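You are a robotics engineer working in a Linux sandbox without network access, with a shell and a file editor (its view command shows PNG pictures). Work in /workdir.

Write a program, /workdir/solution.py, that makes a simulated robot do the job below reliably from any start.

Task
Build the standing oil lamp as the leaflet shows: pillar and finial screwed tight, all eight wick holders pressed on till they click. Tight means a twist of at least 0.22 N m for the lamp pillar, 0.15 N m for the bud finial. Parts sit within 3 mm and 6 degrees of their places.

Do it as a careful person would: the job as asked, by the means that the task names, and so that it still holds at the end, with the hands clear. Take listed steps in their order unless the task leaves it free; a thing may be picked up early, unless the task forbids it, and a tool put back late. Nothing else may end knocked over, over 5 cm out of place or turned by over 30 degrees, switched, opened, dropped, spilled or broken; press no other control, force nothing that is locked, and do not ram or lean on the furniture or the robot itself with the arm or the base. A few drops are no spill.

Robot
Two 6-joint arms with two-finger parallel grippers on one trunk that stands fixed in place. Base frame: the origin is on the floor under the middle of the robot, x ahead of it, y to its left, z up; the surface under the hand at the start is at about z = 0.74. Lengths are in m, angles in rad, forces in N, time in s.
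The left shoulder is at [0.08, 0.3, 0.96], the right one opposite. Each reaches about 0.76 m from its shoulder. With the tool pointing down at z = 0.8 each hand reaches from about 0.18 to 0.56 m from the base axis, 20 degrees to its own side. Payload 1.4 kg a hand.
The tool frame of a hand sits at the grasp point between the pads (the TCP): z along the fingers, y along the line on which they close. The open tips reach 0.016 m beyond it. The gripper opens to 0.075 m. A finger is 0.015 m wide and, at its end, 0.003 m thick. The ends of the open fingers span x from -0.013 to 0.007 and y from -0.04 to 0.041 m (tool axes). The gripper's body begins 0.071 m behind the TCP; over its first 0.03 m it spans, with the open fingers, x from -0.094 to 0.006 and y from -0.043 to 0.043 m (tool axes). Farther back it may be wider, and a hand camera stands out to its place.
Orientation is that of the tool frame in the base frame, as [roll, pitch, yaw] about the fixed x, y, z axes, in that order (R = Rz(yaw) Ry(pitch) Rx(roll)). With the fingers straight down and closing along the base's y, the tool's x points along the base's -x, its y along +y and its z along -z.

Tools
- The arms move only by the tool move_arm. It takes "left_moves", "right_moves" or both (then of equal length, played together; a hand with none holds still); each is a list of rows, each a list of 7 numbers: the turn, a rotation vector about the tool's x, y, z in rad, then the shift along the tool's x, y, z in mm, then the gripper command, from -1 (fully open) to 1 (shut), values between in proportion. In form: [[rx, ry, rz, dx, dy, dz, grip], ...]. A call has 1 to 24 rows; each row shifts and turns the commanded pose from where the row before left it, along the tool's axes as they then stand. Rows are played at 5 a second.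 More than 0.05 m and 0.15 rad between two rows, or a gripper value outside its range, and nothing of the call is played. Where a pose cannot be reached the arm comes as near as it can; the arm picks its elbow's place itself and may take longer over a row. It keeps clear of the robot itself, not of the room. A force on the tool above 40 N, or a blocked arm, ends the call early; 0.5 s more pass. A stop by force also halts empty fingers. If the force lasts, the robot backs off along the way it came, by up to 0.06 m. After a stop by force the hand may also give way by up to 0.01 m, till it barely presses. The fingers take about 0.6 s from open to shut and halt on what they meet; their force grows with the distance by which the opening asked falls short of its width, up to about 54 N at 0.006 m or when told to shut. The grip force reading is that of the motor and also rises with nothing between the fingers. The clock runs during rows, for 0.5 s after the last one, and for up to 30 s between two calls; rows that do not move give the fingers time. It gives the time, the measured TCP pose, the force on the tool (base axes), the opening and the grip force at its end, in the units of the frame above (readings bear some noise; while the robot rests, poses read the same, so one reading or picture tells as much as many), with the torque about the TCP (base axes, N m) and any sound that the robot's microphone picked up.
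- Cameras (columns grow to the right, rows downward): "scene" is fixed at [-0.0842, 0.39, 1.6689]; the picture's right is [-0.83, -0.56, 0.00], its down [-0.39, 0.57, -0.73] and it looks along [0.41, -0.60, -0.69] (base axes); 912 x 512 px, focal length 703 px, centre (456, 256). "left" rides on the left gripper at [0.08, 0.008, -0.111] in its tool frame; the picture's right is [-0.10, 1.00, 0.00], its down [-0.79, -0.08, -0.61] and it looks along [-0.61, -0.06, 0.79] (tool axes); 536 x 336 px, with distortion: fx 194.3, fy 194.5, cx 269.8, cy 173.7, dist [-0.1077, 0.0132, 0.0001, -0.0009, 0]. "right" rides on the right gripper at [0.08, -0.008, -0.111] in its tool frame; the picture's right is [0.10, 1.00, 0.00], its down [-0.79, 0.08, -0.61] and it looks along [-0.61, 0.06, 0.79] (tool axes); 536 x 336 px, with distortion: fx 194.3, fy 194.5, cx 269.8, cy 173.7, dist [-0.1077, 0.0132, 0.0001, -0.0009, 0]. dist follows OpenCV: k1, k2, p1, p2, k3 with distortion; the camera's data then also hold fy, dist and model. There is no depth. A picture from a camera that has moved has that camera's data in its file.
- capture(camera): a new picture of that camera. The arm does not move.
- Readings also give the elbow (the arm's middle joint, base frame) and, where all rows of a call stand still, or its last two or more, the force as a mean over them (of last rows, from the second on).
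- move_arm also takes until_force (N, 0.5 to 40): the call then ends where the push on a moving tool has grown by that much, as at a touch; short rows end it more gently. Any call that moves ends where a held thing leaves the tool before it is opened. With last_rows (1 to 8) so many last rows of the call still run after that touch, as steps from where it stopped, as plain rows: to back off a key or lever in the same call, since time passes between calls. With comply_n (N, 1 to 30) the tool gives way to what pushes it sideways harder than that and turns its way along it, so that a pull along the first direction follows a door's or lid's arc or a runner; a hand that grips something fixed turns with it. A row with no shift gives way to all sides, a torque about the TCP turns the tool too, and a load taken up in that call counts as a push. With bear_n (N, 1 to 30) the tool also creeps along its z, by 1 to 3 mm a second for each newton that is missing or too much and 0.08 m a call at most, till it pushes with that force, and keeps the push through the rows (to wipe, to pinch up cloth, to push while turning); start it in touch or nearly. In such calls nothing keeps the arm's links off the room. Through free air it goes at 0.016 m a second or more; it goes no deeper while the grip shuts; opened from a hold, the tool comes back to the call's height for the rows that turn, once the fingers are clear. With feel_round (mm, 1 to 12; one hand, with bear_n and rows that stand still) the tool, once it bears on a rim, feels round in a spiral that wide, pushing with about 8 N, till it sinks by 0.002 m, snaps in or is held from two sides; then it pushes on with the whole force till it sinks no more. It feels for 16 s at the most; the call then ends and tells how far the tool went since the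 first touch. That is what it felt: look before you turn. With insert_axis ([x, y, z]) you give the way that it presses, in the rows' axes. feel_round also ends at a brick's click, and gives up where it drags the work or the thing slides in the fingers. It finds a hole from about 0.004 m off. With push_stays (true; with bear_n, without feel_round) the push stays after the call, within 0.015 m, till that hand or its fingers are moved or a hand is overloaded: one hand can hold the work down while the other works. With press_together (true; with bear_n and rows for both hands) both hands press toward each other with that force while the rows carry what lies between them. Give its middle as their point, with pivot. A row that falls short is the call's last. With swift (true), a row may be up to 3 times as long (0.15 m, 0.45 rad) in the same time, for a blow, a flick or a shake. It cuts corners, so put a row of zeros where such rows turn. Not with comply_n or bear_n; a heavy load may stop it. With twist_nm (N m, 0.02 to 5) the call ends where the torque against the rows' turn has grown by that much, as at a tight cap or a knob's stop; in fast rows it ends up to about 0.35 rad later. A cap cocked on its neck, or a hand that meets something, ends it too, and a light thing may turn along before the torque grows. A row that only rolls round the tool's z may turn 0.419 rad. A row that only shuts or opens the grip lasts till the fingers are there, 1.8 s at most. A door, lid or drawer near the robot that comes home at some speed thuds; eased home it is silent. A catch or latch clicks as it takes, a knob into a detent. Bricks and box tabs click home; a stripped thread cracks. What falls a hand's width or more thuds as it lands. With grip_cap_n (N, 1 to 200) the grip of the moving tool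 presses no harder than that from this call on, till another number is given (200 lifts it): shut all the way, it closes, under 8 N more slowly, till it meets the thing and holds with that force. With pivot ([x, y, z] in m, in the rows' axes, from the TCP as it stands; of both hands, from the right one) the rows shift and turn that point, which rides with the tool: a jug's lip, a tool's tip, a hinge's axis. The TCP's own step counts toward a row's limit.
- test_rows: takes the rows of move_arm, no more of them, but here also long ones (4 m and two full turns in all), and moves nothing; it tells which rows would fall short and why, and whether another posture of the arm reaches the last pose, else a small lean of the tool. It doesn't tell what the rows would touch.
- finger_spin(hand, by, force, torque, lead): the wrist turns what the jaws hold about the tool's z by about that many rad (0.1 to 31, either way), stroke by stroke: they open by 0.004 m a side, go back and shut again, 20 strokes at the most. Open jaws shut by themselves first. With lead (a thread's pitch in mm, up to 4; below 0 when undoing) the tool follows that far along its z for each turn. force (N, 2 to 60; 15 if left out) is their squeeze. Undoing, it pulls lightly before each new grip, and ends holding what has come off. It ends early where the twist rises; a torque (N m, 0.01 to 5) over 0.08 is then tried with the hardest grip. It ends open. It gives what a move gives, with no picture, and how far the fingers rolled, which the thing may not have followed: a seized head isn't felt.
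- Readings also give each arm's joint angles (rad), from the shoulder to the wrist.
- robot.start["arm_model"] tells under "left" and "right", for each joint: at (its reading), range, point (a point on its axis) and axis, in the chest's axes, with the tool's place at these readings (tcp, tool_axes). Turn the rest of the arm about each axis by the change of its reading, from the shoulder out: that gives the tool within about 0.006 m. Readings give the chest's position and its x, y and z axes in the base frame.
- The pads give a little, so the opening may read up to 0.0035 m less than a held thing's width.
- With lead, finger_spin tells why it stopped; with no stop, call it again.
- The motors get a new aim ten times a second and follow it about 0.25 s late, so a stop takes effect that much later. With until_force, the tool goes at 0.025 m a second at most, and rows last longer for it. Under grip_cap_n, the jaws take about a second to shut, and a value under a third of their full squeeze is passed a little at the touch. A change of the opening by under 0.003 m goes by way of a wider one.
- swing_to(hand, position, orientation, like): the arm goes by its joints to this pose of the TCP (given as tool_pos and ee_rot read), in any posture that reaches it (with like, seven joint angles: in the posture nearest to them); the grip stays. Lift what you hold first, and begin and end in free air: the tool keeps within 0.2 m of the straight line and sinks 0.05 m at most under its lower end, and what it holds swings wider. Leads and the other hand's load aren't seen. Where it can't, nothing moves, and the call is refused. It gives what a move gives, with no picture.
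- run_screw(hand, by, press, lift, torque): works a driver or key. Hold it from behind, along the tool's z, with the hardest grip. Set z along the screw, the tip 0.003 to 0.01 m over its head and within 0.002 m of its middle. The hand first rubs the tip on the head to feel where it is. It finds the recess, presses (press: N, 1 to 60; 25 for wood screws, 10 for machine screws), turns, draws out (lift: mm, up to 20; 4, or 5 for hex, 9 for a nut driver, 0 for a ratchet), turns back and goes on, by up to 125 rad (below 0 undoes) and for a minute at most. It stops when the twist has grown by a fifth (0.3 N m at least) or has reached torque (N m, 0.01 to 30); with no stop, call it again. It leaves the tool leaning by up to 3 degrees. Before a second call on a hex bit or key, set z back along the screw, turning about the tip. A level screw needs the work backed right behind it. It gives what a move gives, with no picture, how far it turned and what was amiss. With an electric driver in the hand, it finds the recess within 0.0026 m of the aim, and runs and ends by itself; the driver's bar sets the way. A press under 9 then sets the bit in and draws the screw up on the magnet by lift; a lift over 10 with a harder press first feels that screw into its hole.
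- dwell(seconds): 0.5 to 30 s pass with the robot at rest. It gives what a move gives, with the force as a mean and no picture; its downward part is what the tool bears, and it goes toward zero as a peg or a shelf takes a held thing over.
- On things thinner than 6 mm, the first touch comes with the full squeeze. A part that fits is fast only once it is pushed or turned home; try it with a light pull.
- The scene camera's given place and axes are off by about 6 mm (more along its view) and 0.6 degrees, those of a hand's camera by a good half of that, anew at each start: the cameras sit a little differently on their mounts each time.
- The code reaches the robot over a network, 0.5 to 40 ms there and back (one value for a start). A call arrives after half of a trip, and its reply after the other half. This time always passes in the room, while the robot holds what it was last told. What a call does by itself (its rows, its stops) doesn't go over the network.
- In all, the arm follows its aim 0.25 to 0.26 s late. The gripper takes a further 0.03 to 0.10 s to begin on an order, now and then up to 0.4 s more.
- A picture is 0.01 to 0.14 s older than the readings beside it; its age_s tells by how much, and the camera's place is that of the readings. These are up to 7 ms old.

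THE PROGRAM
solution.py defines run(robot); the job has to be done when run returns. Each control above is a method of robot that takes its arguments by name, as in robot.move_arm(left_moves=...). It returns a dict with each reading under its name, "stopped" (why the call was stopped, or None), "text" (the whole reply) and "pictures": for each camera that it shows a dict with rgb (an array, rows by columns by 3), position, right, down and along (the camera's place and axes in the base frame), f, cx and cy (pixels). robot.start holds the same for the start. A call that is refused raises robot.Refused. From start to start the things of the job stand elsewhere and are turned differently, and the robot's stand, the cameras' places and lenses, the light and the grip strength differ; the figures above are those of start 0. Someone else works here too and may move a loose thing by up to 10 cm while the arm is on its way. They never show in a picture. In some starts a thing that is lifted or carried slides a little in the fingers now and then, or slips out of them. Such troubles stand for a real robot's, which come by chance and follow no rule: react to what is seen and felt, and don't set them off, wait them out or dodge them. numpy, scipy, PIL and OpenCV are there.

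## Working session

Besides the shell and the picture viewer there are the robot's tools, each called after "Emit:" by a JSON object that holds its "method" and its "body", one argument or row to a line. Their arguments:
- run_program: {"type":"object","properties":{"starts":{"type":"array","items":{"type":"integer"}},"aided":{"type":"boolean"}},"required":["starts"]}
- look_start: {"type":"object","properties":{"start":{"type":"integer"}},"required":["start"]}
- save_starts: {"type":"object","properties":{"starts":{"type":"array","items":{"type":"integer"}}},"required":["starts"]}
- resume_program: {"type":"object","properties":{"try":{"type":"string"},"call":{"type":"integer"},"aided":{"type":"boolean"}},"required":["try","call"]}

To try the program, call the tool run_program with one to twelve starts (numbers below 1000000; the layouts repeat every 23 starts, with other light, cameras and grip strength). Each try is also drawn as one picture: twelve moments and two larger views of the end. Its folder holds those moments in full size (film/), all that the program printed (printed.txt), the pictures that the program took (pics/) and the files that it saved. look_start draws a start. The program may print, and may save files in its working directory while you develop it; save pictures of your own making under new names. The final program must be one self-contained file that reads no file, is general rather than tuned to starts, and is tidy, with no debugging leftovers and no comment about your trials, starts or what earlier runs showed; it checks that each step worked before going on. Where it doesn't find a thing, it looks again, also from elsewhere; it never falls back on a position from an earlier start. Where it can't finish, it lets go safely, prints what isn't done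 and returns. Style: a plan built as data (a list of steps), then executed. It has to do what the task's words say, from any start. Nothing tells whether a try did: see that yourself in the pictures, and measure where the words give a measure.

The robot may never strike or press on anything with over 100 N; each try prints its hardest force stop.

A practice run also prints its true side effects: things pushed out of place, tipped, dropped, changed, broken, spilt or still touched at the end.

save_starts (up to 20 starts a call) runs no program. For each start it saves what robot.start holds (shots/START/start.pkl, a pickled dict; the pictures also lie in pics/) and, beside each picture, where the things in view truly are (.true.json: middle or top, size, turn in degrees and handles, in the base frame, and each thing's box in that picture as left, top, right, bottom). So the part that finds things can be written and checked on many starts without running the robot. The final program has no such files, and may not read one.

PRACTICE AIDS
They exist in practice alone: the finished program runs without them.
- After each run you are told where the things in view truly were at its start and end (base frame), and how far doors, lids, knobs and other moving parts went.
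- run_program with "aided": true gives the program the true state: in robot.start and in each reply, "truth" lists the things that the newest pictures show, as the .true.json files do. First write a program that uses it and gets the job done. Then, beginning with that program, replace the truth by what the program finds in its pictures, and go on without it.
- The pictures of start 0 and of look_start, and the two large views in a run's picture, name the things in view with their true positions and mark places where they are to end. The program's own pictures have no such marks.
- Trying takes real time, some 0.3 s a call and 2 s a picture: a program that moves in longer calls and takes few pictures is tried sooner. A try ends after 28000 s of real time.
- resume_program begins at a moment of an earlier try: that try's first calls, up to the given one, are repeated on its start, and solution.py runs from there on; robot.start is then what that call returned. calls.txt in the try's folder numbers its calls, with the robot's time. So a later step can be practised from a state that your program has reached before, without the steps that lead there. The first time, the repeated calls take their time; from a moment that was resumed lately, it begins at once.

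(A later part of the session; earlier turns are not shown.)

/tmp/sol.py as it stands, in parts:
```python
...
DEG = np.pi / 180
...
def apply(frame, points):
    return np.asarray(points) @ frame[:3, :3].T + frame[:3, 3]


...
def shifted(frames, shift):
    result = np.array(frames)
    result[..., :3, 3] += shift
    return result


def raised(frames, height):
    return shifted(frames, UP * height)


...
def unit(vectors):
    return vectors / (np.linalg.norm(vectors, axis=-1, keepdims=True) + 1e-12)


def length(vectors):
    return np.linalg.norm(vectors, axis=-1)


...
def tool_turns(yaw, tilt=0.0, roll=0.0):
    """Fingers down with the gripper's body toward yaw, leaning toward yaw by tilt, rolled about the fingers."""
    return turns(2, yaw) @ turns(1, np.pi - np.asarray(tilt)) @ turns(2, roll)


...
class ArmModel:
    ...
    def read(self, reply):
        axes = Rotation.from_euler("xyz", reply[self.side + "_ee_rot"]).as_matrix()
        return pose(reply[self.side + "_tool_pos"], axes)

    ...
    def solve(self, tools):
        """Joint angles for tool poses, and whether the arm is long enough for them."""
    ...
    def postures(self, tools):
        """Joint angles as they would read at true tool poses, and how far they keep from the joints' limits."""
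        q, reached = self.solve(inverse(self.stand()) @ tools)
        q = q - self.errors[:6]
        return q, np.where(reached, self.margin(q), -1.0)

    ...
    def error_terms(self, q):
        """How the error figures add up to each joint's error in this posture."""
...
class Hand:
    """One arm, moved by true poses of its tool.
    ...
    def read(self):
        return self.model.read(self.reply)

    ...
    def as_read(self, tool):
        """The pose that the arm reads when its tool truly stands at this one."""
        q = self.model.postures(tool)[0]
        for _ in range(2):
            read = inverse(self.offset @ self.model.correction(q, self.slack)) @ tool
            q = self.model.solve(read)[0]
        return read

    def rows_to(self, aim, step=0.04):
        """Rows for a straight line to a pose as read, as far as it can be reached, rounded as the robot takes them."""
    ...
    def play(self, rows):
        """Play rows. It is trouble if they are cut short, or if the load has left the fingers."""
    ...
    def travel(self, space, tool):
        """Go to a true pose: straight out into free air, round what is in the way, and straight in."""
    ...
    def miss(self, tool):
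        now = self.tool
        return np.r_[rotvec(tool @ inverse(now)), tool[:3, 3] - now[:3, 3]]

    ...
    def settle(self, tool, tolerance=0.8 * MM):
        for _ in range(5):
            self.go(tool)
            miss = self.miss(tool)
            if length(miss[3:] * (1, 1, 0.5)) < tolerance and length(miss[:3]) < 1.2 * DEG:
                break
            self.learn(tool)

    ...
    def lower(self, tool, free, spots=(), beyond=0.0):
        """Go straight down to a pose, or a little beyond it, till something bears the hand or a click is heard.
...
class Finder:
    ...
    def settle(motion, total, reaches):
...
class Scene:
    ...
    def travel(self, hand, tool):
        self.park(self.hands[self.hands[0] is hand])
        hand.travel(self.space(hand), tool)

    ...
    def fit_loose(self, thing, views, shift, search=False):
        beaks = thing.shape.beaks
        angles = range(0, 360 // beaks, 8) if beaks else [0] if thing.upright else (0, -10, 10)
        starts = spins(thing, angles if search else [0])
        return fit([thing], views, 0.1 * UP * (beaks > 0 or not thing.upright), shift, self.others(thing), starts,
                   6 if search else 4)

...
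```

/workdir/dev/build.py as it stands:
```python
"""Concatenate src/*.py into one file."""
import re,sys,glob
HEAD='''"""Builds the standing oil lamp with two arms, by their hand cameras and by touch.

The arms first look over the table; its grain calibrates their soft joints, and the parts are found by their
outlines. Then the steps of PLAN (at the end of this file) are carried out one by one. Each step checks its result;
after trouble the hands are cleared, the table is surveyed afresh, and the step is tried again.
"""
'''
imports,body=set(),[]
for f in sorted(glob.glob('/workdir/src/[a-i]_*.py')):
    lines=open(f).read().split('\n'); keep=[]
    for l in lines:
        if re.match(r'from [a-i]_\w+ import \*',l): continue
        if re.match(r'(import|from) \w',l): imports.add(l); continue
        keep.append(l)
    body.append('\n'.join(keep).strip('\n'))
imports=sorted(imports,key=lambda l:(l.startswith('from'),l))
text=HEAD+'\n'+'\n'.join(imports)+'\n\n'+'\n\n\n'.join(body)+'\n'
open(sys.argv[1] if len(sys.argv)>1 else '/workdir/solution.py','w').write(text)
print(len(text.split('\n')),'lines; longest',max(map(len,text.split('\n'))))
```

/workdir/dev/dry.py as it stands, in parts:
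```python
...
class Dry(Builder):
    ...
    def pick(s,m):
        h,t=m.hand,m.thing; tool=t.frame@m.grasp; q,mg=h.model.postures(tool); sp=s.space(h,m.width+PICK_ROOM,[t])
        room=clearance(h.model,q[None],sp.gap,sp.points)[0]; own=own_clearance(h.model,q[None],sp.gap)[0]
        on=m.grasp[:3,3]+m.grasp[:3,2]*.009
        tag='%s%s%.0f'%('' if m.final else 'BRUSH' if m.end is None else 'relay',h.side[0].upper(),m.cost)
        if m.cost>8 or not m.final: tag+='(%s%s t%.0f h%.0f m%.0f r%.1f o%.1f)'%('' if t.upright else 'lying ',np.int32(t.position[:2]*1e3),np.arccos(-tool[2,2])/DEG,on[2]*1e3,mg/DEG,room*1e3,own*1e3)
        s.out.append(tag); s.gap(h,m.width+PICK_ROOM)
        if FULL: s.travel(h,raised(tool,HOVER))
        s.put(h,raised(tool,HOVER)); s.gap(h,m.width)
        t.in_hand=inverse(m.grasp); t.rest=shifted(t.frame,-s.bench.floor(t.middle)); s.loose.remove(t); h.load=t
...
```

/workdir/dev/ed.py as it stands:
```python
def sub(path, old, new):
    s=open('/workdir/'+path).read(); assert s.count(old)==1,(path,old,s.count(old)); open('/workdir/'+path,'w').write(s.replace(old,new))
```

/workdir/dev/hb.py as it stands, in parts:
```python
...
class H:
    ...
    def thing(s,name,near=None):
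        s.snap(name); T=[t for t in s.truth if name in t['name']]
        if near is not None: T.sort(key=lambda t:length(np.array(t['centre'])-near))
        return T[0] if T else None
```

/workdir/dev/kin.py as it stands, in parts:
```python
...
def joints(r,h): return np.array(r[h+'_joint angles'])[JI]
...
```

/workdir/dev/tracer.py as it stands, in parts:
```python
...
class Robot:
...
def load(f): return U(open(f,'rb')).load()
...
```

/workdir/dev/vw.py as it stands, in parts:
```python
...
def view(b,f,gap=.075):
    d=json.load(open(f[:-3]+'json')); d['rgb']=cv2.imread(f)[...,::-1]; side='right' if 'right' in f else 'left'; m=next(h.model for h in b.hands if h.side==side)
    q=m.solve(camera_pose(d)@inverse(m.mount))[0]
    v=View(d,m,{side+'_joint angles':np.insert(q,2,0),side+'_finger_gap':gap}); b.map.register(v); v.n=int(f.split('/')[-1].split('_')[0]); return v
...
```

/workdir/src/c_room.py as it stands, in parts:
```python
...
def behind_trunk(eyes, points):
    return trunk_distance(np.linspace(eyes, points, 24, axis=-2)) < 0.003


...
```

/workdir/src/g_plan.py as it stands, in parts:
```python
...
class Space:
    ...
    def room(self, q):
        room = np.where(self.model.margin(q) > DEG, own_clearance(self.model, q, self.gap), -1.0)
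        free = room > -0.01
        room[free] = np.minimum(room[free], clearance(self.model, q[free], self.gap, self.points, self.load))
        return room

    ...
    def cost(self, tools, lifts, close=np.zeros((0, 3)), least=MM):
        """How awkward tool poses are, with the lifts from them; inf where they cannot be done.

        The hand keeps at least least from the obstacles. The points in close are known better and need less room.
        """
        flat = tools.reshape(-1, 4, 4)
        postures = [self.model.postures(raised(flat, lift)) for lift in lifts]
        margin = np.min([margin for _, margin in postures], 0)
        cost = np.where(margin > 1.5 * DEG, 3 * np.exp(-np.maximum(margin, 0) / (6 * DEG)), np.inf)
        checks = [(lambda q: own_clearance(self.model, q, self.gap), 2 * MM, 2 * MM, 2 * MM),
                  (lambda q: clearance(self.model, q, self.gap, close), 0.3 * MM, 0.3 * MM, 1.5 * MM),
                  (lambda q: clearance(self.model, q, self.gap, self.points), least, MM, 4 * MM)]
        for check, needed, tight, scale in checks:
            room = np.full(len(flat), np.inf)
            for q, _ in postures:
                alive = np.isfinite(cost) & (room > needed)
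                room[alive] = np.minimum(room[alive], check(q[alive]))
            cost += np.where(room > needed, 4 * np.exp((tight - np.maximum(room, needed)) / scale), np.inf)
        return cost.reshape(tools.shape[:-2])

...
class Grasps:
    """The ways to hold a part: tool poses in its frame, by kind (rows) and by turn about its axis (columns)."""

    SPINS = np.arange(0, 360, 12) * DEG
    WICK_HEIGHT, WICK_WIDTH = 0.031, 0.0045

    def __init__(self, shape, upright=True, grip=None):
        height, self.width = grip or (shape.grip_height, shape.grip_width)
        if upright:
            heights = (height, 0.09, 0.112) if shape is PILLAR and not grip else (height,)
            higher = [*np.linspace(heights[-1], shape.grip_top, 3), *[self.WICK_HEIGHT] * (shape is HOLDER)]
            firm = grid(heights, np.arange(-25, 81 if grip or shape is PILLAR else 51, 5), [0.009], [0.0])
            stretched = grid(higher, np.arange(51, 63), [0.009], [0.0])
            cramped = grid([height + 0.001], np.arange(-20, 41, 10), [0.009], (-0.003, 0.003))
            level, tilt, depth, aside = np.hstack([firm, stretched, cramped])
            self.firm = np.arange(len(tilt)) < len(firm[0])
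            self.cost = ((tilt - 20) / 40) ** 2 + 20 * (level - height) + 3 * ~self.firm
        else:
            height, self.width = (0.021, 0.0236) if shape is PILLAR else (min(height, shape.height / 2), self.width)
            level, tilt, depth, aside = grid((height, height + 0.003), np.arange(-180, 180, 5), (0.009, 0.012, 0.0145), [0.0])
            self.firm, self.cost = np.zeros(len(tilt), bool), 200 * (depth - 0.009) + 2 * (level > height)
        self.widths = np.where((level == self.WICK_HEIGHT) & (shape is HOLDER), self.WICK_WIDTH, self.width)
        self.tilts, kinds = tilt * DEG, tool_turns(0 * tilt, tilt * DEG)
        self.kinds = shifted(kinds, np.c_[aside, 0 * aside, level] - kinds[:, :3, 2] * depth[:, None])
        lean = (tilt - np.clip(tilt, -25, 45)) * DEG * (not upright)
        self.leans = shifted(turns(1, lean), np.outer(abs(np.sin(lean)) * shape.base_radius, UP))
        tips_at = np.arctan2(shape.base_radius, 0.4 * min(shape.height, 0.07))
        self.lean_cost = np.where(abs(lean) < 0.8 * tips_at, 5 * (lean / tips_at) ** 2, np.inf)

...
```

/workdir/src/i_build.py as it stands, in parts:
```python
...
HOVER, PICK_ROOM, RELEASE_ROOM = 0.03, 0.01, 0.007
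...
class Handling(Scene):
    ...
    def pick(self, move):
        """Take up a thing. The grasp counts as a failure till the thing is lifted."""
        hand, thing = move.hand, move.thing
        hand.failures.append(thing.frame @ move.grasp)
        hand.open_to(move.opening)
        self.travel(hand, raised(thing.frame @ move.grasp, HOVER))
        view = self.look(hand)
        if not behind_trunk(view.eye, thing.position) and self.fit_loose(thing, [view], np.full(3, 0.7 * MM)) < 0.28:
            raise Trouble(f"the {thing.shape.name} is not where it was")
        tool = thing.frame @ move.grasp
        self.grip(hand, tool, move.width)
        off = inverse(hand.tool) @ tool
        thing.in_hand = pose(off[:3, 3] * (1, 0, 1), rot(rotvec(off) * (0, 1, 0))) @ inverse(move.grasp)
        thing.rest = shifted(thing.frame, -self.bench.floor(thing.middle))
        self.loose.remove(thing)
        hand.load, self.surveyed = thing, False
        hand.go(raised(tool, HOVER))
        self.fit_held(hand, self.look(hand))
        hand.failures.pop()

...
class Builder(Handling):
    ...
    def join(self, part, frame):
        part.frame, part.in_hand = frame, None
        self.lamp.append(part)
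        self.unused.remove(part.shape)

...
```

View /workdir/view/t.png

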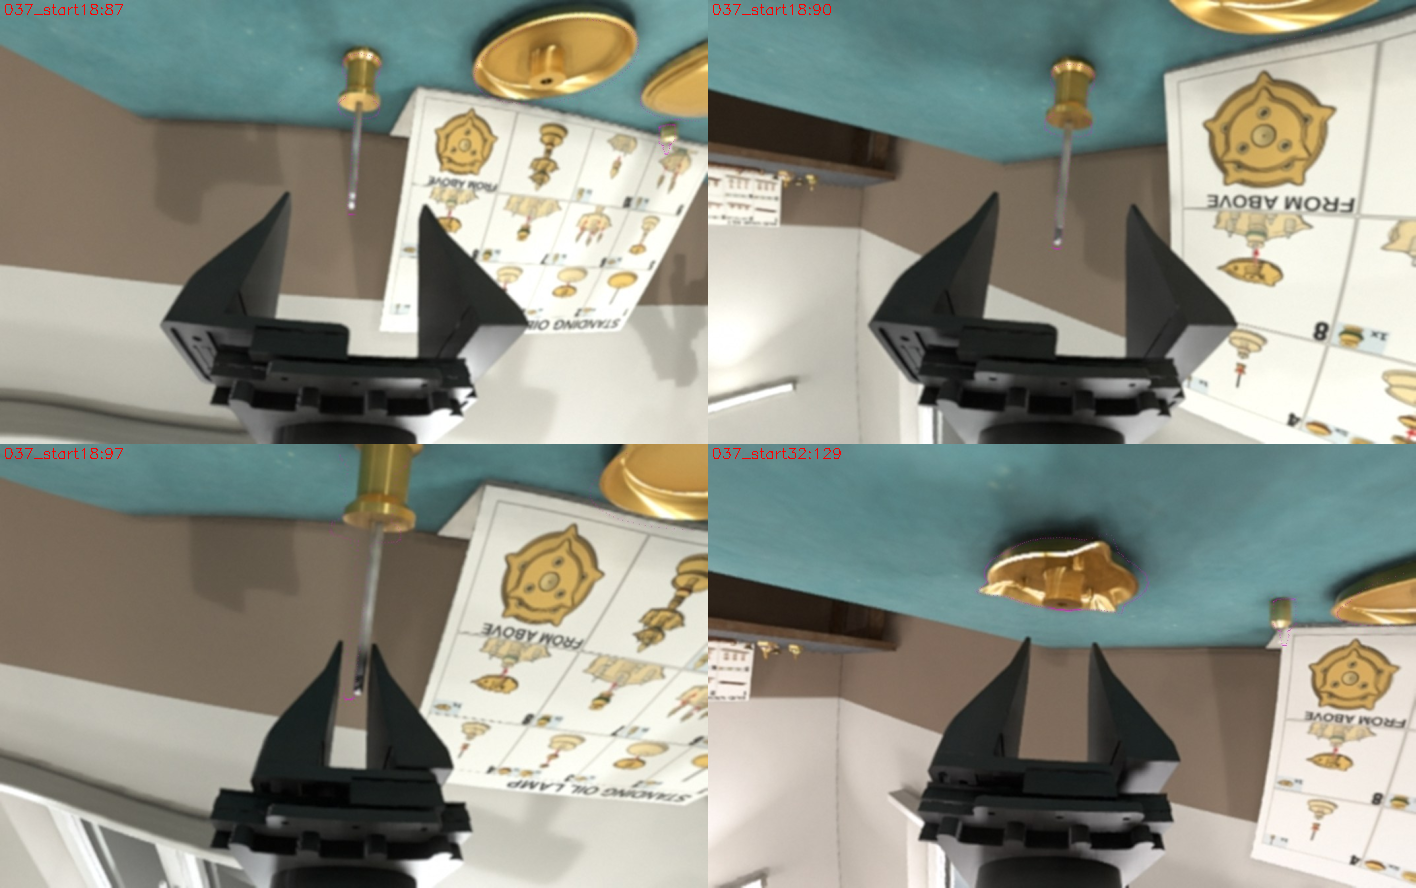

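```bash
cd /workdir; awk '$1>=124 && $1<=150' runs/037_start32/joints.txt | awk '{printf "%s %s | aim %.1f %.1f %.1f %.1f %.1f %.1f | cmd-q %.2f %.2f %.2f %.2f %.2f %.2f | lead %s %s %s\n",$1,$2,$3,$4,$5,$6,$7,$8,$15,$16,$17,$18,$19,$20,$21,$22,$23}'; echo; awk '$1>=90 && $1<=104' runs/037_start13/joints.txt | awk '{printf "%s %s | aim %.1f %.1f %.1f %.1f %.1f %.1f | cmd-q %.2f %.2f %.2f %.2f %.2f %.2f | lead %s %s %s\n",$1,$2,$3,$4,$5,$6,$7,$8,$15,$16,$17,$18,$19,$20,$21,$22,$23}'; echo;  awk '$1>=92' runs/037_start1/joints.txt | awk '{printf "%s %s | aim %.1f %.1f %.1f %.1f %.1f %.1f | cmd-q %.2f %.2f %.2f %.2f %.2f %.2f | lead %s %s %s\n",$1,$2,$3,$4,$5,$6,$7,$8,$15,$16,$17,$18,$19,$20,$21,$22,$23}'; tail -12 runs/037_start1/moves.txt | cut -c1-100; ls runs/037_start32; tail -8 runs/037_start32/calls.txt | cut -c1-200
```

```text
124 7 | aim 4.4 70.2 48.6 10.8 86.4 -1.1 | cmd-q 0.08 -0.39 0.63 -0.98 0.69 -0.00 | lead 0.0 0.0 0.0
125 3 | aim 4.4 69.6 48.1 10.4 86.3 -1.1 | cmd-q 0.14 -0.45 0.62 -0.86 -0.04 -0.10 | lead 0.0 0.0 0.0
126 3 | aim 4.5 83.5 21.4 23.1 86.3 -1.1 | cmd-q 0.14 -0.21 1.25 0.99 0.09 -0.16 | lead 0.0 0.0 0.0
130 2 | aim 4.5 84.2 21.3 22.5 86.2 -1.2 | cmd-q 0.13 -0.64 2.28 -1.77 -0.16 -0.66 | lead 0.0 0.0 0.0
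131 2 | aim 4.5 83.4 23.3 21.2 86.3 -1.1 | cmd-q 0.18 -1.91 4.02 -2.71 0.40 -0.14 | lead -0.7 0.9 -2.1
132 2 | aim 4.5 84.0 23.6 20.4 86.3 -1.1 | cmd-q 0.13 -0.52 0.53 -0.71 0.40 -0.16 | lead -0.7 0.9 -2.1
133 2 | aim 4.5 86.4 18.8 22.8 86.3 -1.1 | cmd-q 0.12 -0.50 1.67 0.34 0.10 -0.39 | lead 0.7 0.6 2.4
134 3 | aim 4.3 87.3 17.6 23.5 86.3 -0.8 | cmd-q 0.05 0.11 0.51 0.56 -0.03 -0.14 | lead 0.7 0.6 2.4
135 2 | aim 4.5 86.6 19.0 22.4 86.3 -1.1 | cmd-q 0.07 0.60 -1.38 0.58 -0.00 -0.91 | lead 0.7 0.6 2.4
136 2 | aim 4.5 85.8 22.2 20.0 86.2 -1.2 | cmd-q -0.01 -0.65 1.36 -1.02 -0.15 -0.82 | lead -0.1 0.2 0.3
137 2 | aim 4.5 85.6 23.5 18.9 86.2 -1.2 | cmd-q 0.09 -0.49 1.99 -0.38 -0.20 -0.65 | lead -0.6 0.0 -0.8
138 2 | aim 4.3 86.5 21.8 19.9 86.2 -0.9 | cmd-q -0.04 -1.15 3.30 -0.80 -0.36 -0.00 | lead -0.6 0.0 -0.8
139 2 | aim 4.5 85.5 23.5 19.0 86.2 -1.2 | cmd-q 0.10 -1.19 2.06 -1.64 0.28 -0.91 | lead -0.6 0.0 -0.8
140 2 | aim 4.5 86.3 21.9 19.8 86.2 -1.2 | cmd-q 0.05 -0.63 2.28 -0.42 0.12 -0.97 | lead -0.0 0.1 0.5
141 2 | aim 4.5 86.0 23.5 18.9 86.2 -1.2 | cmd-q 0.10 -1.94 4.75 -2.85 -0.03 -0.69 | lead -2.0 -0.1 -3.0
142 2 | aim 4.5 85.6 24.6 18.2 86.3 -1.1 | cmd-q 0.06 -2.29 4.55 -3.04 0.19 -0.31 | lead -2.5 0.6 -4.6
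143 2 | aim 4.5 85.1 25.4 17.5 86.3 -1.2 | cmd-q 0.04 -0.96 1.44 -1.25 0.19 -0.77 | lead -1.2 0.2 -1.6
144 2 | aim 4.5 86.1 22.8 19.0 86.3 -1.1 | cmd-q 0.06 -0.83 2.39 -0.28 0.23 -0.59 | lead -0.2 0.6 0.6
145 2 | aim 4.5 85.7 24.0 18.8 86.2 -1.1 | cmd-q 0.09 -1.21 1.97 -1.43 -0.26 -0.58 | lead -2.2 0.1 -2.3
146 2 | aim 4.5 85.5 24.0 18.5 86.3 -1.1 | cmd-q 0.12 -1.76 3.56 -1.58 0.24 -0.51 | lead -0.9 0.7 0.1
147 2 | aim 4.5 85.1 25.0 18.2 86.3 -1.1 | cmd-q 0.06 -1.60 2.98 -2.23 -0.02 -0.38 | lead -2.4 0.5 -1.6
148 3 | aim 4.5 85.1 25.0 18.2 86.3 -1.1 | cmd-q 0.04 -0.85 1.59 -1.77 -0.15 -0.39 | lead -0.9 0.8 0.1
149 2 | aim 4.5 85.1 25.0 18.2 86.3 -1.1 | cmd-q 0.13 -0.54 2.03 -0.39 -0.16 -0.43 | lead -0.9 0.8 0.1
150 2 | aim 4.5 85.1 25.0 18.2 86.3 -1.1 | cmd-q 0.15 -0.85 2.79 -0.78 -0.26 -0.42 | lead -0.9 0.8 0.1

90 3 | aim 12.5 68.0 51.2 1.1 90.5 3.2 | cmd-q -0.08 -0.69 1.30 -1.23 -0.37 -0.32 | lead 0.0 0.0 0.0
91 3 | aim 12.5 76.3 38.3 5.7 90.5 3.2 | cmd-q -0.02 0.22 0.39 0.28 -0.22 -0.31 | lead 0.0 0.0 0.0
94 2 | aim 12.6 76.9 38.9 4.5 90.6 3.3 | cmd-q -0.07 -0.07 0.51 -1.02 0.02 0.20 | lead 0.0 0.0 0.0
95 2 | aim 12.6 77.6 38.9 3.8 90.6 3.3 | cmd-q 0.01 -0.11 0.79 -1.02 0.10 0.20 | lead 0.0 0.0 0.0
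96 2 | aim 12.6 78.1 39.0 3.1 90.6 3.3 | cmd-q -0.00 -0.62 1.78 -1.62 0.24 0.31 | lead -0.1 0.0 -0.1
97 2 | aim 12.5 78.5 39.4 2.4 90.5 3.3 | cmd-q -0.02 -0.40 0.96 -1.14 0.09 0.20 | lead -0.5 -0.3 0.2
98 2 | aim 12.6 79.1 38.8 2.4 90.6 3.3 | cmd-q -0.02 0.05 0.42 -0.67 0.17 0.13 | lead -0.1 0.2 1.4
99 2 | aim 12.5 79.5 38.7 2.1 90.5 3.3 | cmd-q -0.01 0.45 -0.03 -0.80 -0.08 -0.06 | lead 0.0 -0.3 0.2
100 2 | aim 12.6 80.0 38.4 1.9 90.6 3.3 | cmd-q 0.04 0.49 -0.51 -0.55 0.24 0.16 | lead 0.1 0.2 -1.3
101 2 | aim 12.6 80.3 37.7 2.3 90.6 3.3 | cmd-q 0.07 0.51 -0.60 0.55 0.15 0.12 | lead 0.7 0.3 -0.7
102 3 | aim 12.6 80.3 37.7 2.3 90.6 3.3 | cmd-q 0.11 0.44 -0.17 0.93 0.27 0.16 | lead 0.4 0.9 -0.8
103 2 | aim 12.6 80.3 37.7 2.3 90.6 3.3 | cmd-q 0.09 0.42 -0.31 0.97 0.26 0.14 | lead 0.4 0.9 -0.8
104 2 | aim 12.6 80.3 37.7 2.3 90.6 3.3 | cmd-q 0.16 0.46 -0.41 1.04 0.22 0.11 | lead 0.4 0.9 -0.8

93 2 | aim 2.5 85.7 22.6 16.2 100.8 9.3 | cmd-q 0.21 1.60 -2.91 0.85 0.78 0.58 | lead 0.0 0.0 0.0
94 2 | aim 2.5 87.5 18.8 18.1 100.8 9.4 | cmd-q 0.12 1.42 -2.43 2.07 0.45 0.37 | lead 1.0 0.5 0.1
95 2 | aim 2.5 85.5 23.4 15.6 100.8 9.4 | cmd-q 0.07 -0.70 0.53 -0.87 0.39 0.39 | lead -0.3 0.4 -1.7
96 2 | aim 2.5 86.9 19.7 17.9 100.8 9.4 | cmd-q 0.03 0.42 -0.35 0.99 0.35 0.35 | lead 0.8 0.4 2.1
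97 2 | aim 2.5 84.9 24.4 15.2 100.8 9.4 | cmd-q 0.09 -0.74 0.73 -1.33 0.42 0.38 | lead -0.7 0.3 -0.9
98 2 | aim 2.5 86.3 23.6 14.0 100.9 9.4 | cmd-q 0.04 0.56 0.04 -1.13 0.56 0.18 | lead 1.1 0.7 2.6
99 2 | aim 2.5 87.2 23.8 13.0 100.8 9.3 | cmd-q -0.06 0.54 -0.27 -0.46 -0.11 -0.36 | lead 0.9 -0.3 -0.9
100 2 | aim 2.4 87.4 24.4 12.1 100.8 9.3 | cmd-q -0.05 -0.01 0.71 -1.15 -0.11 -0.17 | lead 0.4 -0.6 -1.5
101 2 | aim 2.4 87.7 24.1 12.1 100.8 9.3 | cmd-q -0.03 0.33 -0.23 -0.55 0.00 -0.10 | lead 0.5 -0.5 -0.9
102 2 | aim 2.4 88.1 23.5 12.3 100.7 9.3 | cmd-q -0.03 -0.87 2.51 -0.65 -0.14 -0.25 | lead 0.7 -0.9 -0.4
103 2 | aim 2.4 88.1 23.7 12.8 100.7 9.3 | cmd-q 0.06 -0.08 -0.58 0.92 -0.05 0.18 | lead -1.2 -0.6 -2.4
104 2 | aim 2.5 89.6 19.5 15.5 100.8 9.3 | cmd-q 0.12 0.97 -1.57 1.65 0.34 0.39 | lead 0.2 -0.3 2.2
105 2 | aim 2.5 88.4 22.6 13.6 100.8 9.3 | cmd-q 0.01 -0.86 2.52 -1.01 0.21 0.41 | lead -0.8 -0.2 -0.7
106 2 | aim 2.4 88.5 23.0 13.7 100.7 9.3 | cmd-q 0.04 -1.72 4.27 -1.51 -0.11 0.23 | lead -2.8 -0.6 -4.9
107 3 | aim 2.4 88.5 23.0 13.7 100.7 9.3 | cmd-q 0.07 -0.62 1.64 -0.06 0.12 0.16 | lead -2.8 -0.6 -4.9
96 r 2 [ 769.9 -293.5  794.2] F [-2.3, -0.9, 1.4] T [0.0, -0.04, 0.04] g35.2  
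97 r 2 [ 764.3 -293.9  783.2] F [5.0, 0.4, -2.0] T [0.01, 0.06, 0.04] g35.2  
98 r 2 [ 767.8 -291.8  784.1] F [-0.3, 0.2, 2.0] T [-0.02, 0.07, 0.04] g35.2  
99 r 2 [ 768.1 -293.1  774.2] F [-0.6, -0.2, 1.2] T [0.04, 0.08, 0.01] g35.2  
100 r 2 [ 767.2 -293.6  768.1] F [-4.9, -0.2, 0.9] T [0.02, 0.02, 0.0] g35.2  
101 r 2 [ 767.  -292.8  766.2] F [0.7, -0.1, 0.9] T [0.01, 0.06, 0.0] g35.2  
102 r 2 [ 770.6 -294.1  768.9] F [-0.6, 0.3, 1.0] T [0.0, -0.1, 0.04] g35.2  
103 r 2 [ 764.8 -293.9  757.5] F [0.0, 0.5, -0.9] T [0.01, -0.02, -0.01] g35.2  
104 r 2 [ 769.  -293.7  769.8] F [-3.4, 0.7, 1.9] T [0.01, -0.02, 0.01] g35.2  
105 r 2 [ 770.7 -292.8  772.1] F [-1.9, 0.1, 1.5] T [-0.02, -0.02, 0.06] g35.2  
106 r 2 [ 767.2 -294.6  763.2] F [-2.0, -0.4, 1.9] T [-0.02, 0.0, -0.04] g35.2  
107 r 3 [ 766.3 -294.3  761.3] F [2.5, 0.6, 1.2] T [0.02, 0.07, 0.0] g23.8  
calls.txt
ck1.pkl
film
film.png
joints.txt
log.txt
moves.txt
ov
pics
printed.txt
solution.py
146 218.5 s move_arm
147 219.4 s move_arm
148 221.0 s move_arm
149 222.1 s move_arm
150 223.6 s move_arm
151 225.2 s move_arm
152 230.6 s move_arm
153 232.1 s move_arm
```

```bash
cd /workdir; cat > solution.py <<'EOF'
import sys
sys.path.insert(0,'/workdir/dev')
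import tracer
from tracer import *
def run(robot):
    tracer.LOG=open('log.txt','w'); tracer.R=R=Robot(robot); os.makedirs('ov',exist_ok=True)
    k,n,b=load('/workdir/runs/037_start32/ck1.pkl'); h=b.hands[0]
    T=shifted(tool_turns(4.5*DEG+np.pi,-50*DEG),(0.7487,-0.2445,0.80))
    T=[t for t in (shifted(tool_turns(4.5*DEG+a,s*50*DEG),(0.7487,-0.2445,0.80)) for a in (0,np.pi) for s in (1,-1)) if h.model.postures(t)[1]>0][0]
    b.travel(h,T)
    def watch(tag):
        out=[]; z0=h.read[2,3]
        for k in range(6):
            h.reply=R.dwell(seconds=0.5); out.append(h.read[2,3]-z0)
        print(tag,'elbow %.1f'%(h.q[2]/DEG),'miss',h.miss(goal)[3:]*1e3,'then',np.array(out)*1e3)
    goal=T; watch('arrive')
    for mode,(slow,still) in enumerate([(9,1),(9,5),(0.5,1),(0.5,3),(0.25,2)]):
        for d in ((-3,0,0),(0,0,0),(0,0,-4),(0,0,0)):
            goal=shifted(T,np.array(d)*MM); aim=h.as_read(goal)
            q=h.model.solve(np.array([h.aim,aim]))[0]; n=int(abs(q[1]-q[0]).max()/(slow*DEG))+1
            rows=h.rows_to(aim,length((aim-h.aim)[:3,3])/(n-0.01))
            h.play(rows+h.still(still)); watch('%s %s rows %d'%((slow,still),d,len(rows)))
EOF
```

```text
(no output)
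```

Emit:
{"method": "resume_program", "body": {
  "try": "037_start32",
  "call": 79,
  "aided": true
}}

```text
start 32: the program ran to its end; ended at 323 s after 151 calls; force stops 0; side effects: none; picture: runs/038_start32/film.png
truly, at the start (base frame, m): oil lamp foot middle [0.567, 0.052, 0.797], turned -50.0 degrees; drip plate middle [0.675, -0.039, 0.752], turned -45.0 degrees; pot-shaped knop middle [0.279, 0.328, 0.755], turned -158.0 degrees; ribbed ring middle [0.366, 0.284, 0.749], turned -78.0 degrees; five-beaked oil dish middle [0.435, 0.175, 0.752], turned -44.0 degrees; lamp baluster middle [0.234, 0.13, 0.756], turned 126.0 degrees; three-beaked oil dish middle [0.76, -0.235, 0.751], turned -94.0 degrees; lamp pillar middle [0.582, -0.098, 0.804], turned -30.0 degrees; bud finial middle [0.621, -0.155, 0.764], turned -148.0 degrees; wick holder middle [0.419, 0.057, 0.767], turned 37.0 degrees; wick holder middle [0.283, 0.154, 0.755], turned 162.0 degrees; wick holder middle [0.747, -0.08, 0.755], turned -69.0 degrees; wick holder middle [0.389, -0.056, 0.755], turned 49.0 degrees; wick holder middle [0.317, 0.084, 0.755], turned 64.0 degrees; wick holder middle [0.404, -0.116, 0.755], turned -153.0 degrees; wick holder middle [0.327, 0.035, 0.755], turned 145.0 degrees
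truly, at the end (base frame, m): oil lamp foot middle [0.567, 0.052, 0.797], turned -50.0 degrees; drip plate middle [0.675, -0.039, 0.752], turned -45.0 degrees; pot-shaped knop middle [0.279, 0.328, 0.755], turned -158.0 degrees; ribbed ring middle [0.366, 0.284, 0.749], turned -78.0 degrees; five-beaked oil dish middle [0.435, 0.175, 0.752], turned -44.0 degrees; three-beaked oil dish middle [0.76, -0.235, 0.751], turned -94.0 degrees; lamp pillar middle [0.582, -0.098, 0.804], turned -30.0 degrees; bud finial middle [0.621, -0.155, 0.764], turned -148.0 degrees; wick holder middle [0.747, -0.08, 0.755], turned -69.0 degrees; wick holder middle [0.389, -0.056, 0.755], turned 49.0 degrees; wick holder middle [0.404, -0.116, 0.755], turned -153.0 degrees; wick holder middle [0.327, 0.035, 0.755], turned 145.0 degrees; wick holder middle [0.479, -0.178, 0.755], turned 143.0 degrees; wick holder board middle [0.446, -0.022, 0.748], turned -42.0 degrees; leaflet middle [0.688, 0.181, 0.883], turned -44.0 degrees
arrive elbow 16.8 miss [ 3.2 -1.3  9.5] then [-0.9 -0.9 -0.9 -0.9 -0.9 -1. ]
(9, 1) (-3, 0, 0) rows 1 elbow 26.9 miss [ 0.5 -2.2 -1.8] then [-1.8 -1.9 -1.9 -2.  -2.  -2.1]
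(9, 1) (0, 0, 0) rows 1 elbow 18.4 miss [-1.6 -1.3 -2.2] then [-2.1 -2.1 -2.1 -2.1 -2.1 -2.1]
(9, 1) (0, 0, -4) rows 1 elbow 16.8 miss [-3.6 -1.  -3.9] then [ 0.   0.   0.  -0.1 -0.1 -0.1]
(9, 1) (0, 0, 0) rows 1 elbow 22.2 miss [ 4.  -0.   4.4] then [1.3 1.4 1.5 1.6 1.7 1.8]
(9, 5) (-3, 0, 0) rows 1 elbow 27.1 miss [ 1.4 -2.1  2.2] then [0.1 0.3 0.5 0.8 1.  1.1]
(9, 5) (0, 0, 0) rows 1 elbow 21.2 miss [-1.2 -0.1 -1.3] then [ 0.   0.   0.   0.   0.  -0.1]
(9, 5) (0, 0, -4) rows 1 elbow 16.8 miss [-3.5 -0.2 -3.3] then [ 0.   0.   0.   0.   0.  -0.1]
(9, 5) (0, 0, 0) rows 1 elbow 21.2 miss [ 3.7 -0.2  4.4] then [0.  0.1 0.2 0.3 0.4 0.5]
(0.5, 1) (-3, 0, 0) rows 15 elbow 27.3 miss [ 1.6 -0.4  3.7] then [0.1 0.2 0.3 0.3 0.4 0.5]
(0.5, 1) (0, 0, 0) rows 15 elbow 17.1 miss [-1.9  0.1 -2.6] then [ 0.   0.  -0.1 -0.2 -0.3 -0.3]
(0.5, 1) (0, 0, -4) rows 2 elbow 22.4 miss [1.9 0.  3.8] then [0.5 0.6 0.7 0.8 1.  1.1]
(0.5, 1) (0, 0, 0) rows 2 elbow 22.1 miss [2.2 0.8 3.4] then [0.  0.1 0.2 0.3 0.4 0.5]
(0.5, 3) (-3, 0, 0) rows 15 elbow 25.9 miss [ 1.7 -0.7  3.8] then [0.  0.1 0.2 0.3 0.4 0.5]
(0.5, 3) (0, 0, 0) rows 15 elbow 21.6 miss [-0.9  0.2 -1.1] then [-0.2 -0.3 -0.4 -0.5 -0.5 -0.6]
(0.5, 3) (0, 0, -4) rows 2 elbow 19.6 miss [1.3 0.4 5. ] then [0.  0.1 0.1 0.1 0.2 0.2]
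(0.5, 3) (0, 0, 0) rows 2 elbow 24.0 miss [4.  0.6 4.6] then [0.2 0.4 0.5 0.7 0.9 1. ]
(0.25, 2) (-3, 0, 0) rows 29 elbow 24.5 miss [-2.2 -0.4 -2.9] then [-0.1 -0.2 -0.3 -0.4 -0.4 -0.4]
(0.25, 2) (0, 0, 0) rows 29 elbow 21.9 miss [-0.4 -0.2  0.3] then [-0.1 -0.2 -0.2 -0.3 -0.4 -2.6]
(0.25, 2) (0, 0, -4) rows 4 elbow 19.5 miss [ 0.3 -0.3  2.8] then [0.  0.  0.1 0.1 0.2 0.2]
(0.25, 2) (0, 0, 0) rows 4 elbow 18.7 miss [-0.5  0.2 -1. ] then [ 0.   0.   0.  -0.1 -0.1 -0.1]
```

```bash
cd /workdir; cat > /tmp/lag.py <<'EOF'
import sys,glob; sys.path.insert(0,'/workdir/dev')
from tracer import *
k,n,b=load('runs/037_start32/ck1.pkl'); m=b.hands[0].model
LAG=Hand.LAG/DEG
D=[]
for f in glob.glob('runs/031_*/joints.txt')+glob.glob('runs/030_*/joints.txt')+glob.glob('runs/037_*/joints.txt')+glob.glob('runs/038_*/joints.txt'):
    a=np.loadtxt(f); 
    if a.ndim==2 and a.shape[1]==23: D.append(np.c_[a,np.full(len(a),len(D))])
D=np.vstack(D); q=D[:,2:8]*DEG; s=D[:,8:14]/LAG; e=D[:,14:20]
T=np.array([np.diag(m.error_terms(x)[1:5,12:16]) for x in q[::1]])
np.savez('/tmp/lag.npz',D=D,T=T)
# differences of consecutive calls in which a joint reversed
ok=(D[1:,-1]==D[:-1,-1])&(D[1:,0]-D[:-1,0]==1)&(abs(q[1:]-q[:-1]).max(1)<10*DEG)
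for j in (1,2,3,4):
    rev=ok&(abs(s[1:,j]-s[:-1,j])>1.9)&(q[1:,2]>45*DEG)
    lag=((e[1:,j]-e[:-1,j])/(s[1:,j]-s[:-1,j]))[rev]; t=abs(T[1:,j-1])[rev]
    edges=np.quantile(t,[0,.1,.3,.5,.7,.9,.97,1])
    print('joint',j,'LAG',LAG[j],' | '.join('T%.1f: %.2f (%d)'%(np.median(t[(t>=a)&(t<=c)]),np.median(lag[(t>=a)&(t<=c)]),((t>=a)&(t<=c)).sum()) for a,c in zip(edges,edges[1:])))
print('torques at stretch',T[q[:,2]<25*DEG].mean(0))
EOF
OMP_NUM_THREADS=1 python3 /tmp/lag.py; awk '{printf "%s %s | aim %.1f %.1f %.1f | drag %.2f %.2f %.2f | cmd-q %.2f %.2f %.2f\n",$1,$2,$4,$5,$6,$10,$11,$12,$16,$17,$18}' runs/038_start32/joints.txt | tail -24
```

```text
joint 1 LAG 0.15 T6.0: 0.19 (177) | T7.8: 0.22 (353) | T9.8: 0.24 (354) | T10.5: 0.27 (354) | T11.2: 0.24 (353) | T11.5: 0.25 (124) | T12.4: 0.23 (53)
joint 2 LAG 0.05999999999999999 T3.4: 0.05 (199) | T4.3: 0.09 (398) | T5.0: 0.14 (397) | T5.2: 0.13 (397) | T5.4: 0.10 (398) | T5.5: 0.17 (139) | T5.6: 0.15 (60)
joint 3 LAG 0.36 T0.1: 0.42 (153) | T0.4: 0.49 (305) | T0.6: 0.58 (305) | T0.7: 0.57 (305) | T0.9: 0.71 (305) | T1.0: 0.88 (107) | T1.1: 1.06 (46)
joint 4 LAG 0.3 T0.0: 0.30 (83) | T0.0: 0.32 (164) | T0.1: 0.34 (164) | T0.2: 0.40 (164) | T0.3: 0.68 (164) | T0.3: 0.61 (58) | T0.4: 0.60 (25)
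torques at stretch [12.9  5.   0.5 -0. ]/tmp/lag.py:16: RuntimeWarning: divide by zero encountered in divide
  lag=((e[1:,j]-e[:-1,j])/(s[1:,j]-s[:-1,j]))[rev]; t=abs(T[1:,j-1])[rev]
/tmp/lag.py:16: RuntimeWarning: invalid value encountered in divide
  lag=((e[1:,j]-e[:-1,j])/(s[1:,j]-s[:-1,j]))[rev]; t=abs(T[1:,j-1])[rev]
awk: fatal: cannot open file `runs/038_start32/joints.txt' for reading: No such file or directory
```

```bash
cd /workdir; cat > solution.py <<'EOF'
import sys
sys.path.insert(0,'/workdir/dev')
import tracer
from tracer import *
def run(robot):
    tracer.LOG=open('log.txt','w'); tracer.R=R=Robot(robot); os.makedirs('ov',exist_ok=True)
    k,n,b=load('/workdir/runs/037_start32/ck1.pkl'); h=b.hands[0]
    def target(elbow,tilt):
        for r in np.arange(0.6,0.76,0.0005):
            T=[t for t in (shifted(tool_turns(-4.5*DEG+a,s*tilt*DEG),(0.06+r,-0.36,0.80)) for a in (0,np.pi) for s in (1,-1)) if h.model.postures(t)[1]>0]
            if T and h.model.postures(T[0])[0][2]<elbow*DEG: return T[0]
    Ts=[target(*a) for a in ((24,50),(24,58),(32,58),(42,58))]
    b.travel(h,shifted(Ts[0],(-0.04,0,0.07)))
    L0=Hand.LAG.copy(); learn=Hand.learn
    def damped(s,tool):
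        miss=s.miss(tool); w=apply(tool,-s.model.HAND)-s.model.base; w=unit(w)
        miss[3:]-=w*(w@miss[3:])*np.clip((64*DEG-s.q[2])/(30*DEG),0,1)
        s.lead+=0.6*np.r_[miss[:3]*(abs(miss[:3])>0.6*DEG),miss[3:]]
    for name,lag,l in (('V0',L0,learn),('lag',L0*(1,1.6,2,1.55,1,1),learn),('damp',L0,damped),('both',L0*(1,1.6,2,1.55,1,1),damped),('lag2',L0*(1,2.2,2.4,2,1,1),learn)):
        Hand.LAG=lag; Hand.learn=l
        for T in Ts:
            h.lead[:]=0; n=R.n
            h.go(shifted(T,(-0.03,0,0.06))); h.settle(shifted(T,(-0.03,0,0.06)),2*MM); h.go(raised(T,HOVER))
            h.settle(raised(T,0.8*HOVER),1.5*MM); m0=h.miss(raised(T,0.8*HOVER))[3:]
            h.lower(T,0.0,spots=[-2*MM]); m1=h.miss(T)[3:]
            if length(m1)>1.5*MM: h.settle(T,1.5*MM)
            m2=h.miss(T)[3:]; h.play(h.still(3))
            print(name,'el %.0f'%(h.q[2]/DEG),m0*1e3,m1*1e3,m2*1e3,h.miss(T)[3:]*1e3,R.n-n,h.resting)
EOF
```

```text
(no output)
```

Emit:
{"method": "resume_program", "body": {
  "try": "037_start32",
  "call": 79,
  "aided": false
}}

```text
start 32: the program ran to its end; ended at 494 s after 335 calls; force stops 0; side effects: none; picture: runs/039_start32/film.png
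truly, at the start (base frame, m): oil lamp foot middle [0.567, 0.052, 0.797], turned -50.0 degrees; drip plate middle [0.675, -0.039, 0.752], turned -45.0 degrees; pot-shaped knop middle [0.279, 0.328, 0.755], turned -158.0 degrees; ribbed ring middle [0.366, 0.284, 0.749], turned -78.0 degrees; five-beaked oil dish middle [0.435, 0.175, 0.752], turned -44.0 degrees; lamp baluster middle [0.234, 0.13, 0.756], turned 126.0 degrees; three-beaked oil dish middle [0.76, -0.235, 0.751], turned -94.0 degrees; lamp pillar middle [0.582, -0.098, 0.804], turned -30.0 degrees; bud finial middle [0.621, -0.155, 0.764], turned -148.0 degrees; wick holder middle [0.419, 0.057, 0.767], turned 37.0 degrees; wick holder middle [0.283, 0.154, 0.755], turned 162.0 degrees; wick holder middle [0.747, -0.08, 0.755], turned -69.0 degrees; wick holder middle [0.389, -0.056, 0.755], turned 49.0 degrees; wick holder middle [0.317, 0.084, 0.755], turned 64.0 degrees; wick holder middle [0.404, -0.116, 0.755], turned -153.0 degrees; wick holder middle [0.327, 0.035, 0.755], turned 145.0 degrees
truly, at the end (base frame, m): oil lamp foot middle [0.567, 0.052, 0.797], turned -50.0 degrees; drip plate middle [0.675, -0.039, 0.752], turned -45.0 degrees; pot-shaped knop middle [0.279, 0.328, 0.755], turned -158.0 degrees; ribbed ring middle [0.366, 0.284, 0.749], turned -78.0 degrees; five-beaked oil dish middle [0.435, 0.175, 0.752], turned -44.0 degrees; three-beaked oil dish middle [0.76, -0.235, 0.751], turned -94.0 degrees; lamp pillar middle [0.582, -0.098, 0.804], turned -30.0 degrees; bud finial middle [0.621, -0.155, 0.764], turned -148.0 degrees; wick holder middle [0.419, 0.057, 0.767], turned 37.0 degrees; wick holder middle [0.283, 0.154, 0.755], turned 162.0 degrees; wick holder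 middle [0.747, -0.08, 0.755], turned -69.0 degrees; wick holder middle [0.404, -0.116, 0.755], turned -153.0 degrees; wick holder middle [0.479, -0.178, 0.755], turned 143.0 degrees
V0 el 22 [-0.6  0.7 -0.6] [-0.6  0.   0.3] [-0.6  0.   0.3] [-0.7  0.   0.2] 14 False
V0 el 26 [-0.4 -0.6  2.1] [-0.  -0.3  0.4] [-0.  -0.3  0.4] [-0.1 -0.3  0.5] 13 False
V0 el 31 [-0.5  0.4 -1.4] [-0.2 -0.2  0.3] [-0.2 -0.2  0.3] [-0.2 -0.2  0.4] 16 False
V0 el 41 [ 0.6  1.3 -0.5] [-0.4  0.1  0.3] [-0.4  0.1  0.3] [-1.  -0.1  0.1] 15 False
lag el 25 [-0.5  0.4 -2.5] [ 1.6 -0.4  0.1] [ 0.4 -0.  -0.3] [-0.1  0.1 -0.8] 18 False
lag el 25 [0.4 0.3 0.7] [ 0.6 -0.6  2.8] [0.4 0.9 1.6] [0.4 0.9 1.5] 15 False
lag el 32 [0.1 1.3 0.7] [-2.5 -0.5 -5.2] [-0.5 -0.6 -0.7] [-0.5 -0.7 -0.7] 14 False
lag el 41 [-0.5 -0.3 -0.7] [-1.6 -0.7 -1.3] [0.4 0.4 1.7] [0.4 0.4 1.6] 15 False
damp el 24 [-0.6 -0.6  1.7] [-3.7 -0.  -3.8] [-3.4  0.2 -9.6] [-3.1  0.2 -9.2] 20 False
damp el 26 [-0.9  0.1  2.4] [2.6 0.7 4.4] [ 1.2 -0.7 -0.4] [ 1.  -0.8 -0.8] 24 False
damp el 29 [-0.5 -0.  -1.1] [0.8 0.7 1.2] [-2.6 -1.1 -0.7] [-1.4 -1.   1. ] 22 False
damp el 42 [ 1.  -0.5 -0.1] [0.5 0.9 0.4] [0.5 0.9 0.4] [0.5 0.9 0.5] 13 False
both el 18 [-0.2 -0.4  1.1] [-1.5 -0.9 -4.9] [-1.1 -0.8 -0.8] [-0.7 -0.8 -0.1] 17 False
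both el 26 [-0.9 -0.3  1.3] [ 1.4 -1.1 -2.9] [0.7 1.5 2. ] [0.7 1.5 1.9] 20 False
both el 31 [1.2 0.2 0.7] [-1.9 -0.   0.6] [-0.5  0.4  1.2] [-0.5  0.4  0.9] 16 False
both el 41 [ 0.  -0.7 -1.9] [ 1.  -0.6  2.1] [-1.1  0.3  1. ] [1.3 0.4 5.6] 17 False
lag2 el 21 [-0.4  0.  -0.2] [-0.  -0.2  4.6] [-1.2  0.5 -0.7] [-1.1  0.5 -0.7] 23 False
lag2 el 22 [-0.3  0.2 -1.5] [ 0.4 -0.7 -0.8] [ 0.4 -0.7 -0.8] [-1.  -0.6 -4.7] 14 False
lag2 el 30 [ 1.1 -0.2  1.7] [1.2 0.2 1.7] [-0.2 -1.2  0.5] [-0.1 -1.2  0.6] 15 False
lag2 el 41 [ 0.1 -0.1  1.8] [ 0.  -0.8  0.7] [ 0.  -0.8  0.7] [ 0.  -0.9  0.8] 12 False
```

```bash
cd /workdir; python3 - <<'EOF'
import sys; sys.path.insert(0,'/workdir/dev')
from ed import sub
sub('src/g_plan.py','WICK_HEIGHT, WICK_WIDTH = 0.031, 0.0045','WICK_HEIGHT, WICK_WIDTH = 0.029, 0.005')
sub('src/g_plan.py','''        The hand keeps at least least from the obstacles. The points in close are known better and need less room.
''','''        The hand keeps at least least from the obstacles. The points in close are known better and need less room.
        An arm that is nearly straight moves by jerks.
''')
sub('src/g_plan.py','''        checks = [(lambda q: own_clearance''','''        cost += 12 * np.exp((self.model.ELBOW_BEND - postures[0][0][:, 2]) / (8 * DEG))
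        checks = [(lambda q: own_clearance''')
sub('src/g_plan.py','''3 * ~self.firm
''','''3 * ~self.firm + (level == self.WICK_HEIGHT)
''')
sub('src/i_build.py','''        if not behind_trunk(view.eye, thing.position) and self.fit_loose(thing, [view], np.full(3, 0.7 * MM)) < 0.28:
''','''        least = 0.15 if thing.shape is PILLAR else 0.28
        if not behind_trunk(view.eye, thing.position) and self.fit_loose(thing, [view], np.full(3, 0.7 * MM)) < least:
''')
sub('dev/dry.py',"m.width+PICK_ROOM,[t])","m.opening,[t])")
sub('dev/dry.py',"m%.0f r%.1f","m%.0f e%.0f r%.1f")
sub('dev/dry.py',"mg/DEG,room","mg/DEG,q[2]/DEG,room")
EOF
cp dev/wrapper.py solution.py
(OMP_NUM_THREADS=1 timeout 550 python3 dev/dry.py 037_start32 037_start36 037_start18 & OMP_NUM_THREADS=1 timeout 550 python3 dev/dry.py 037_start1 037_start20 031_start2; wait)
```

```text
037_start32 |drip R4 |knop L1 |ribb L2 |pill L2 l96deg |five L3 | R4 | L4 | R3 | L3 | TURN48 L4 |balu L2 |thre relayR10([ 757 -244] t56 h22 m14 e44 r40.0 o10.6) L3 | L4 | TURN48 L5 | TURN48 TURN48 TURN48 relayR12([741 -90] t58 h29 m11 e37 r12.5 o11.5) L3 | |fini R8 l108deg 49s
037_start1 |drip R6 |knop R1 |ribb R2 |pill R1 r108deg |five R3 | L5 | L3 | R4 | R3 | R3 |balu R2 |thre relayR13([ 774 -270] t57 h22 m5 e26 r10.8 o7.5) R3 | L5 | R4 | TURN-48 TURN-48 R7 | |fini R4 r108deg 55s
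037_start20 |drip R3 |knop L1 |ribb L2 |pill R1 l120deg |five L2 | R5 | R3 | L4 | R3 | L3 |balu L2 |thre R3 | L5 | L6 | R3 | |fini relayR10([ 756 -122] t59 h27 m8 e32 r40.0 o6.6) L1 l108deg 58s
031_start2 |drip R1 |knop R1 |ribb R1 |pill R0 r132deg |five R2 | R3 | R3 | R2 | R2 | R2 |balu R1 |thre R2 | relayR10(lying [ 314 -449] t35 h16 m35 e96 r12.5 o2.6) R2 | relayL12([ 202 -389] t59 h29 m12 e40 r11.6 o8.6) R3 | BRUSHR23(lying [ 229 -382] t15 h15 m42 e133 r0.6 o4.9) relayR10(lying [312 -49] t35 h16 m46 e108 r40.0 o2.6) R3 | |fini R0 r144deg 83s
037_start36 |drip R3 |knop L1 |ribb L2 |pill L2 l108deg |five L2 | R5 | L4 | R3 | L3 | L3 |balu L2 |thre R5 | relayR14([424  29] t51 h29 m52 e121 r10.5 o21.1) R6 | relayR11(lying [411 -94] t50 h17 m30 e145 r17.2 o2.5) L3 | TURN48 TURN48 relayR11([ 749 -147] t58 h29 m14 e43 r40.0 o11.5) L3 | |fini R7 l84deg 178s
037_start18 |drip R3 |knop L1 |ribb L3 |pill relayR5([ 767 -118] t70 h68 m15 e45 r16.5 o15.2) L0 l120deg |five L2 | R4 | L4 | R3 | L3 | R3 |balu L2 |thre R2 | L7 | L5 | L6 | |fini R2 l108deg 52s
```

```bash
cd /workdir; python3 - <<'EOF'
import sys; sys.path.insert(0,'/workdir/dev')
from ed import sub
sub('src/g_plan.py','''        An arm that is nearly straight moves by jerks.
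''','''        An arm that is nearly straight moves by jerks; one that reaches far across comes close to the other arm.
''')
sub('src/g_plan.py','''        cost += 12 * np.exp((self.model.ELBOW_BEND - postures[0][0][:, 2]) / (8 * DEG))
''','''        bearing, _, elbow = postures[0][0].T[:3]
        cost += 12 * np.exp((self.model.ELBOW_BEND - elbow) / (8 * DEG)) + (np.maximum(bearing / DEG - 62, 0) / 6) ** 2
''')
EOF
python3 dev/build.py /tmp/sol.py && (cd /tmp && OMP_NUM_THREADS=1 python3 -c "import sol; print(len(sol.PLAN))"); rm -rf src_040; cp -r src src_040; cat solution.py; df -h /workdir | tail -1
```

```text
2169 lines; longest 131
19
import sys
sys.path.insert(0,'/workdir/dev')
import tracer
def run(robot):
    tracer.run(robot,attempts=3)
/dev/vda        252G   11G   71G  14% /
```

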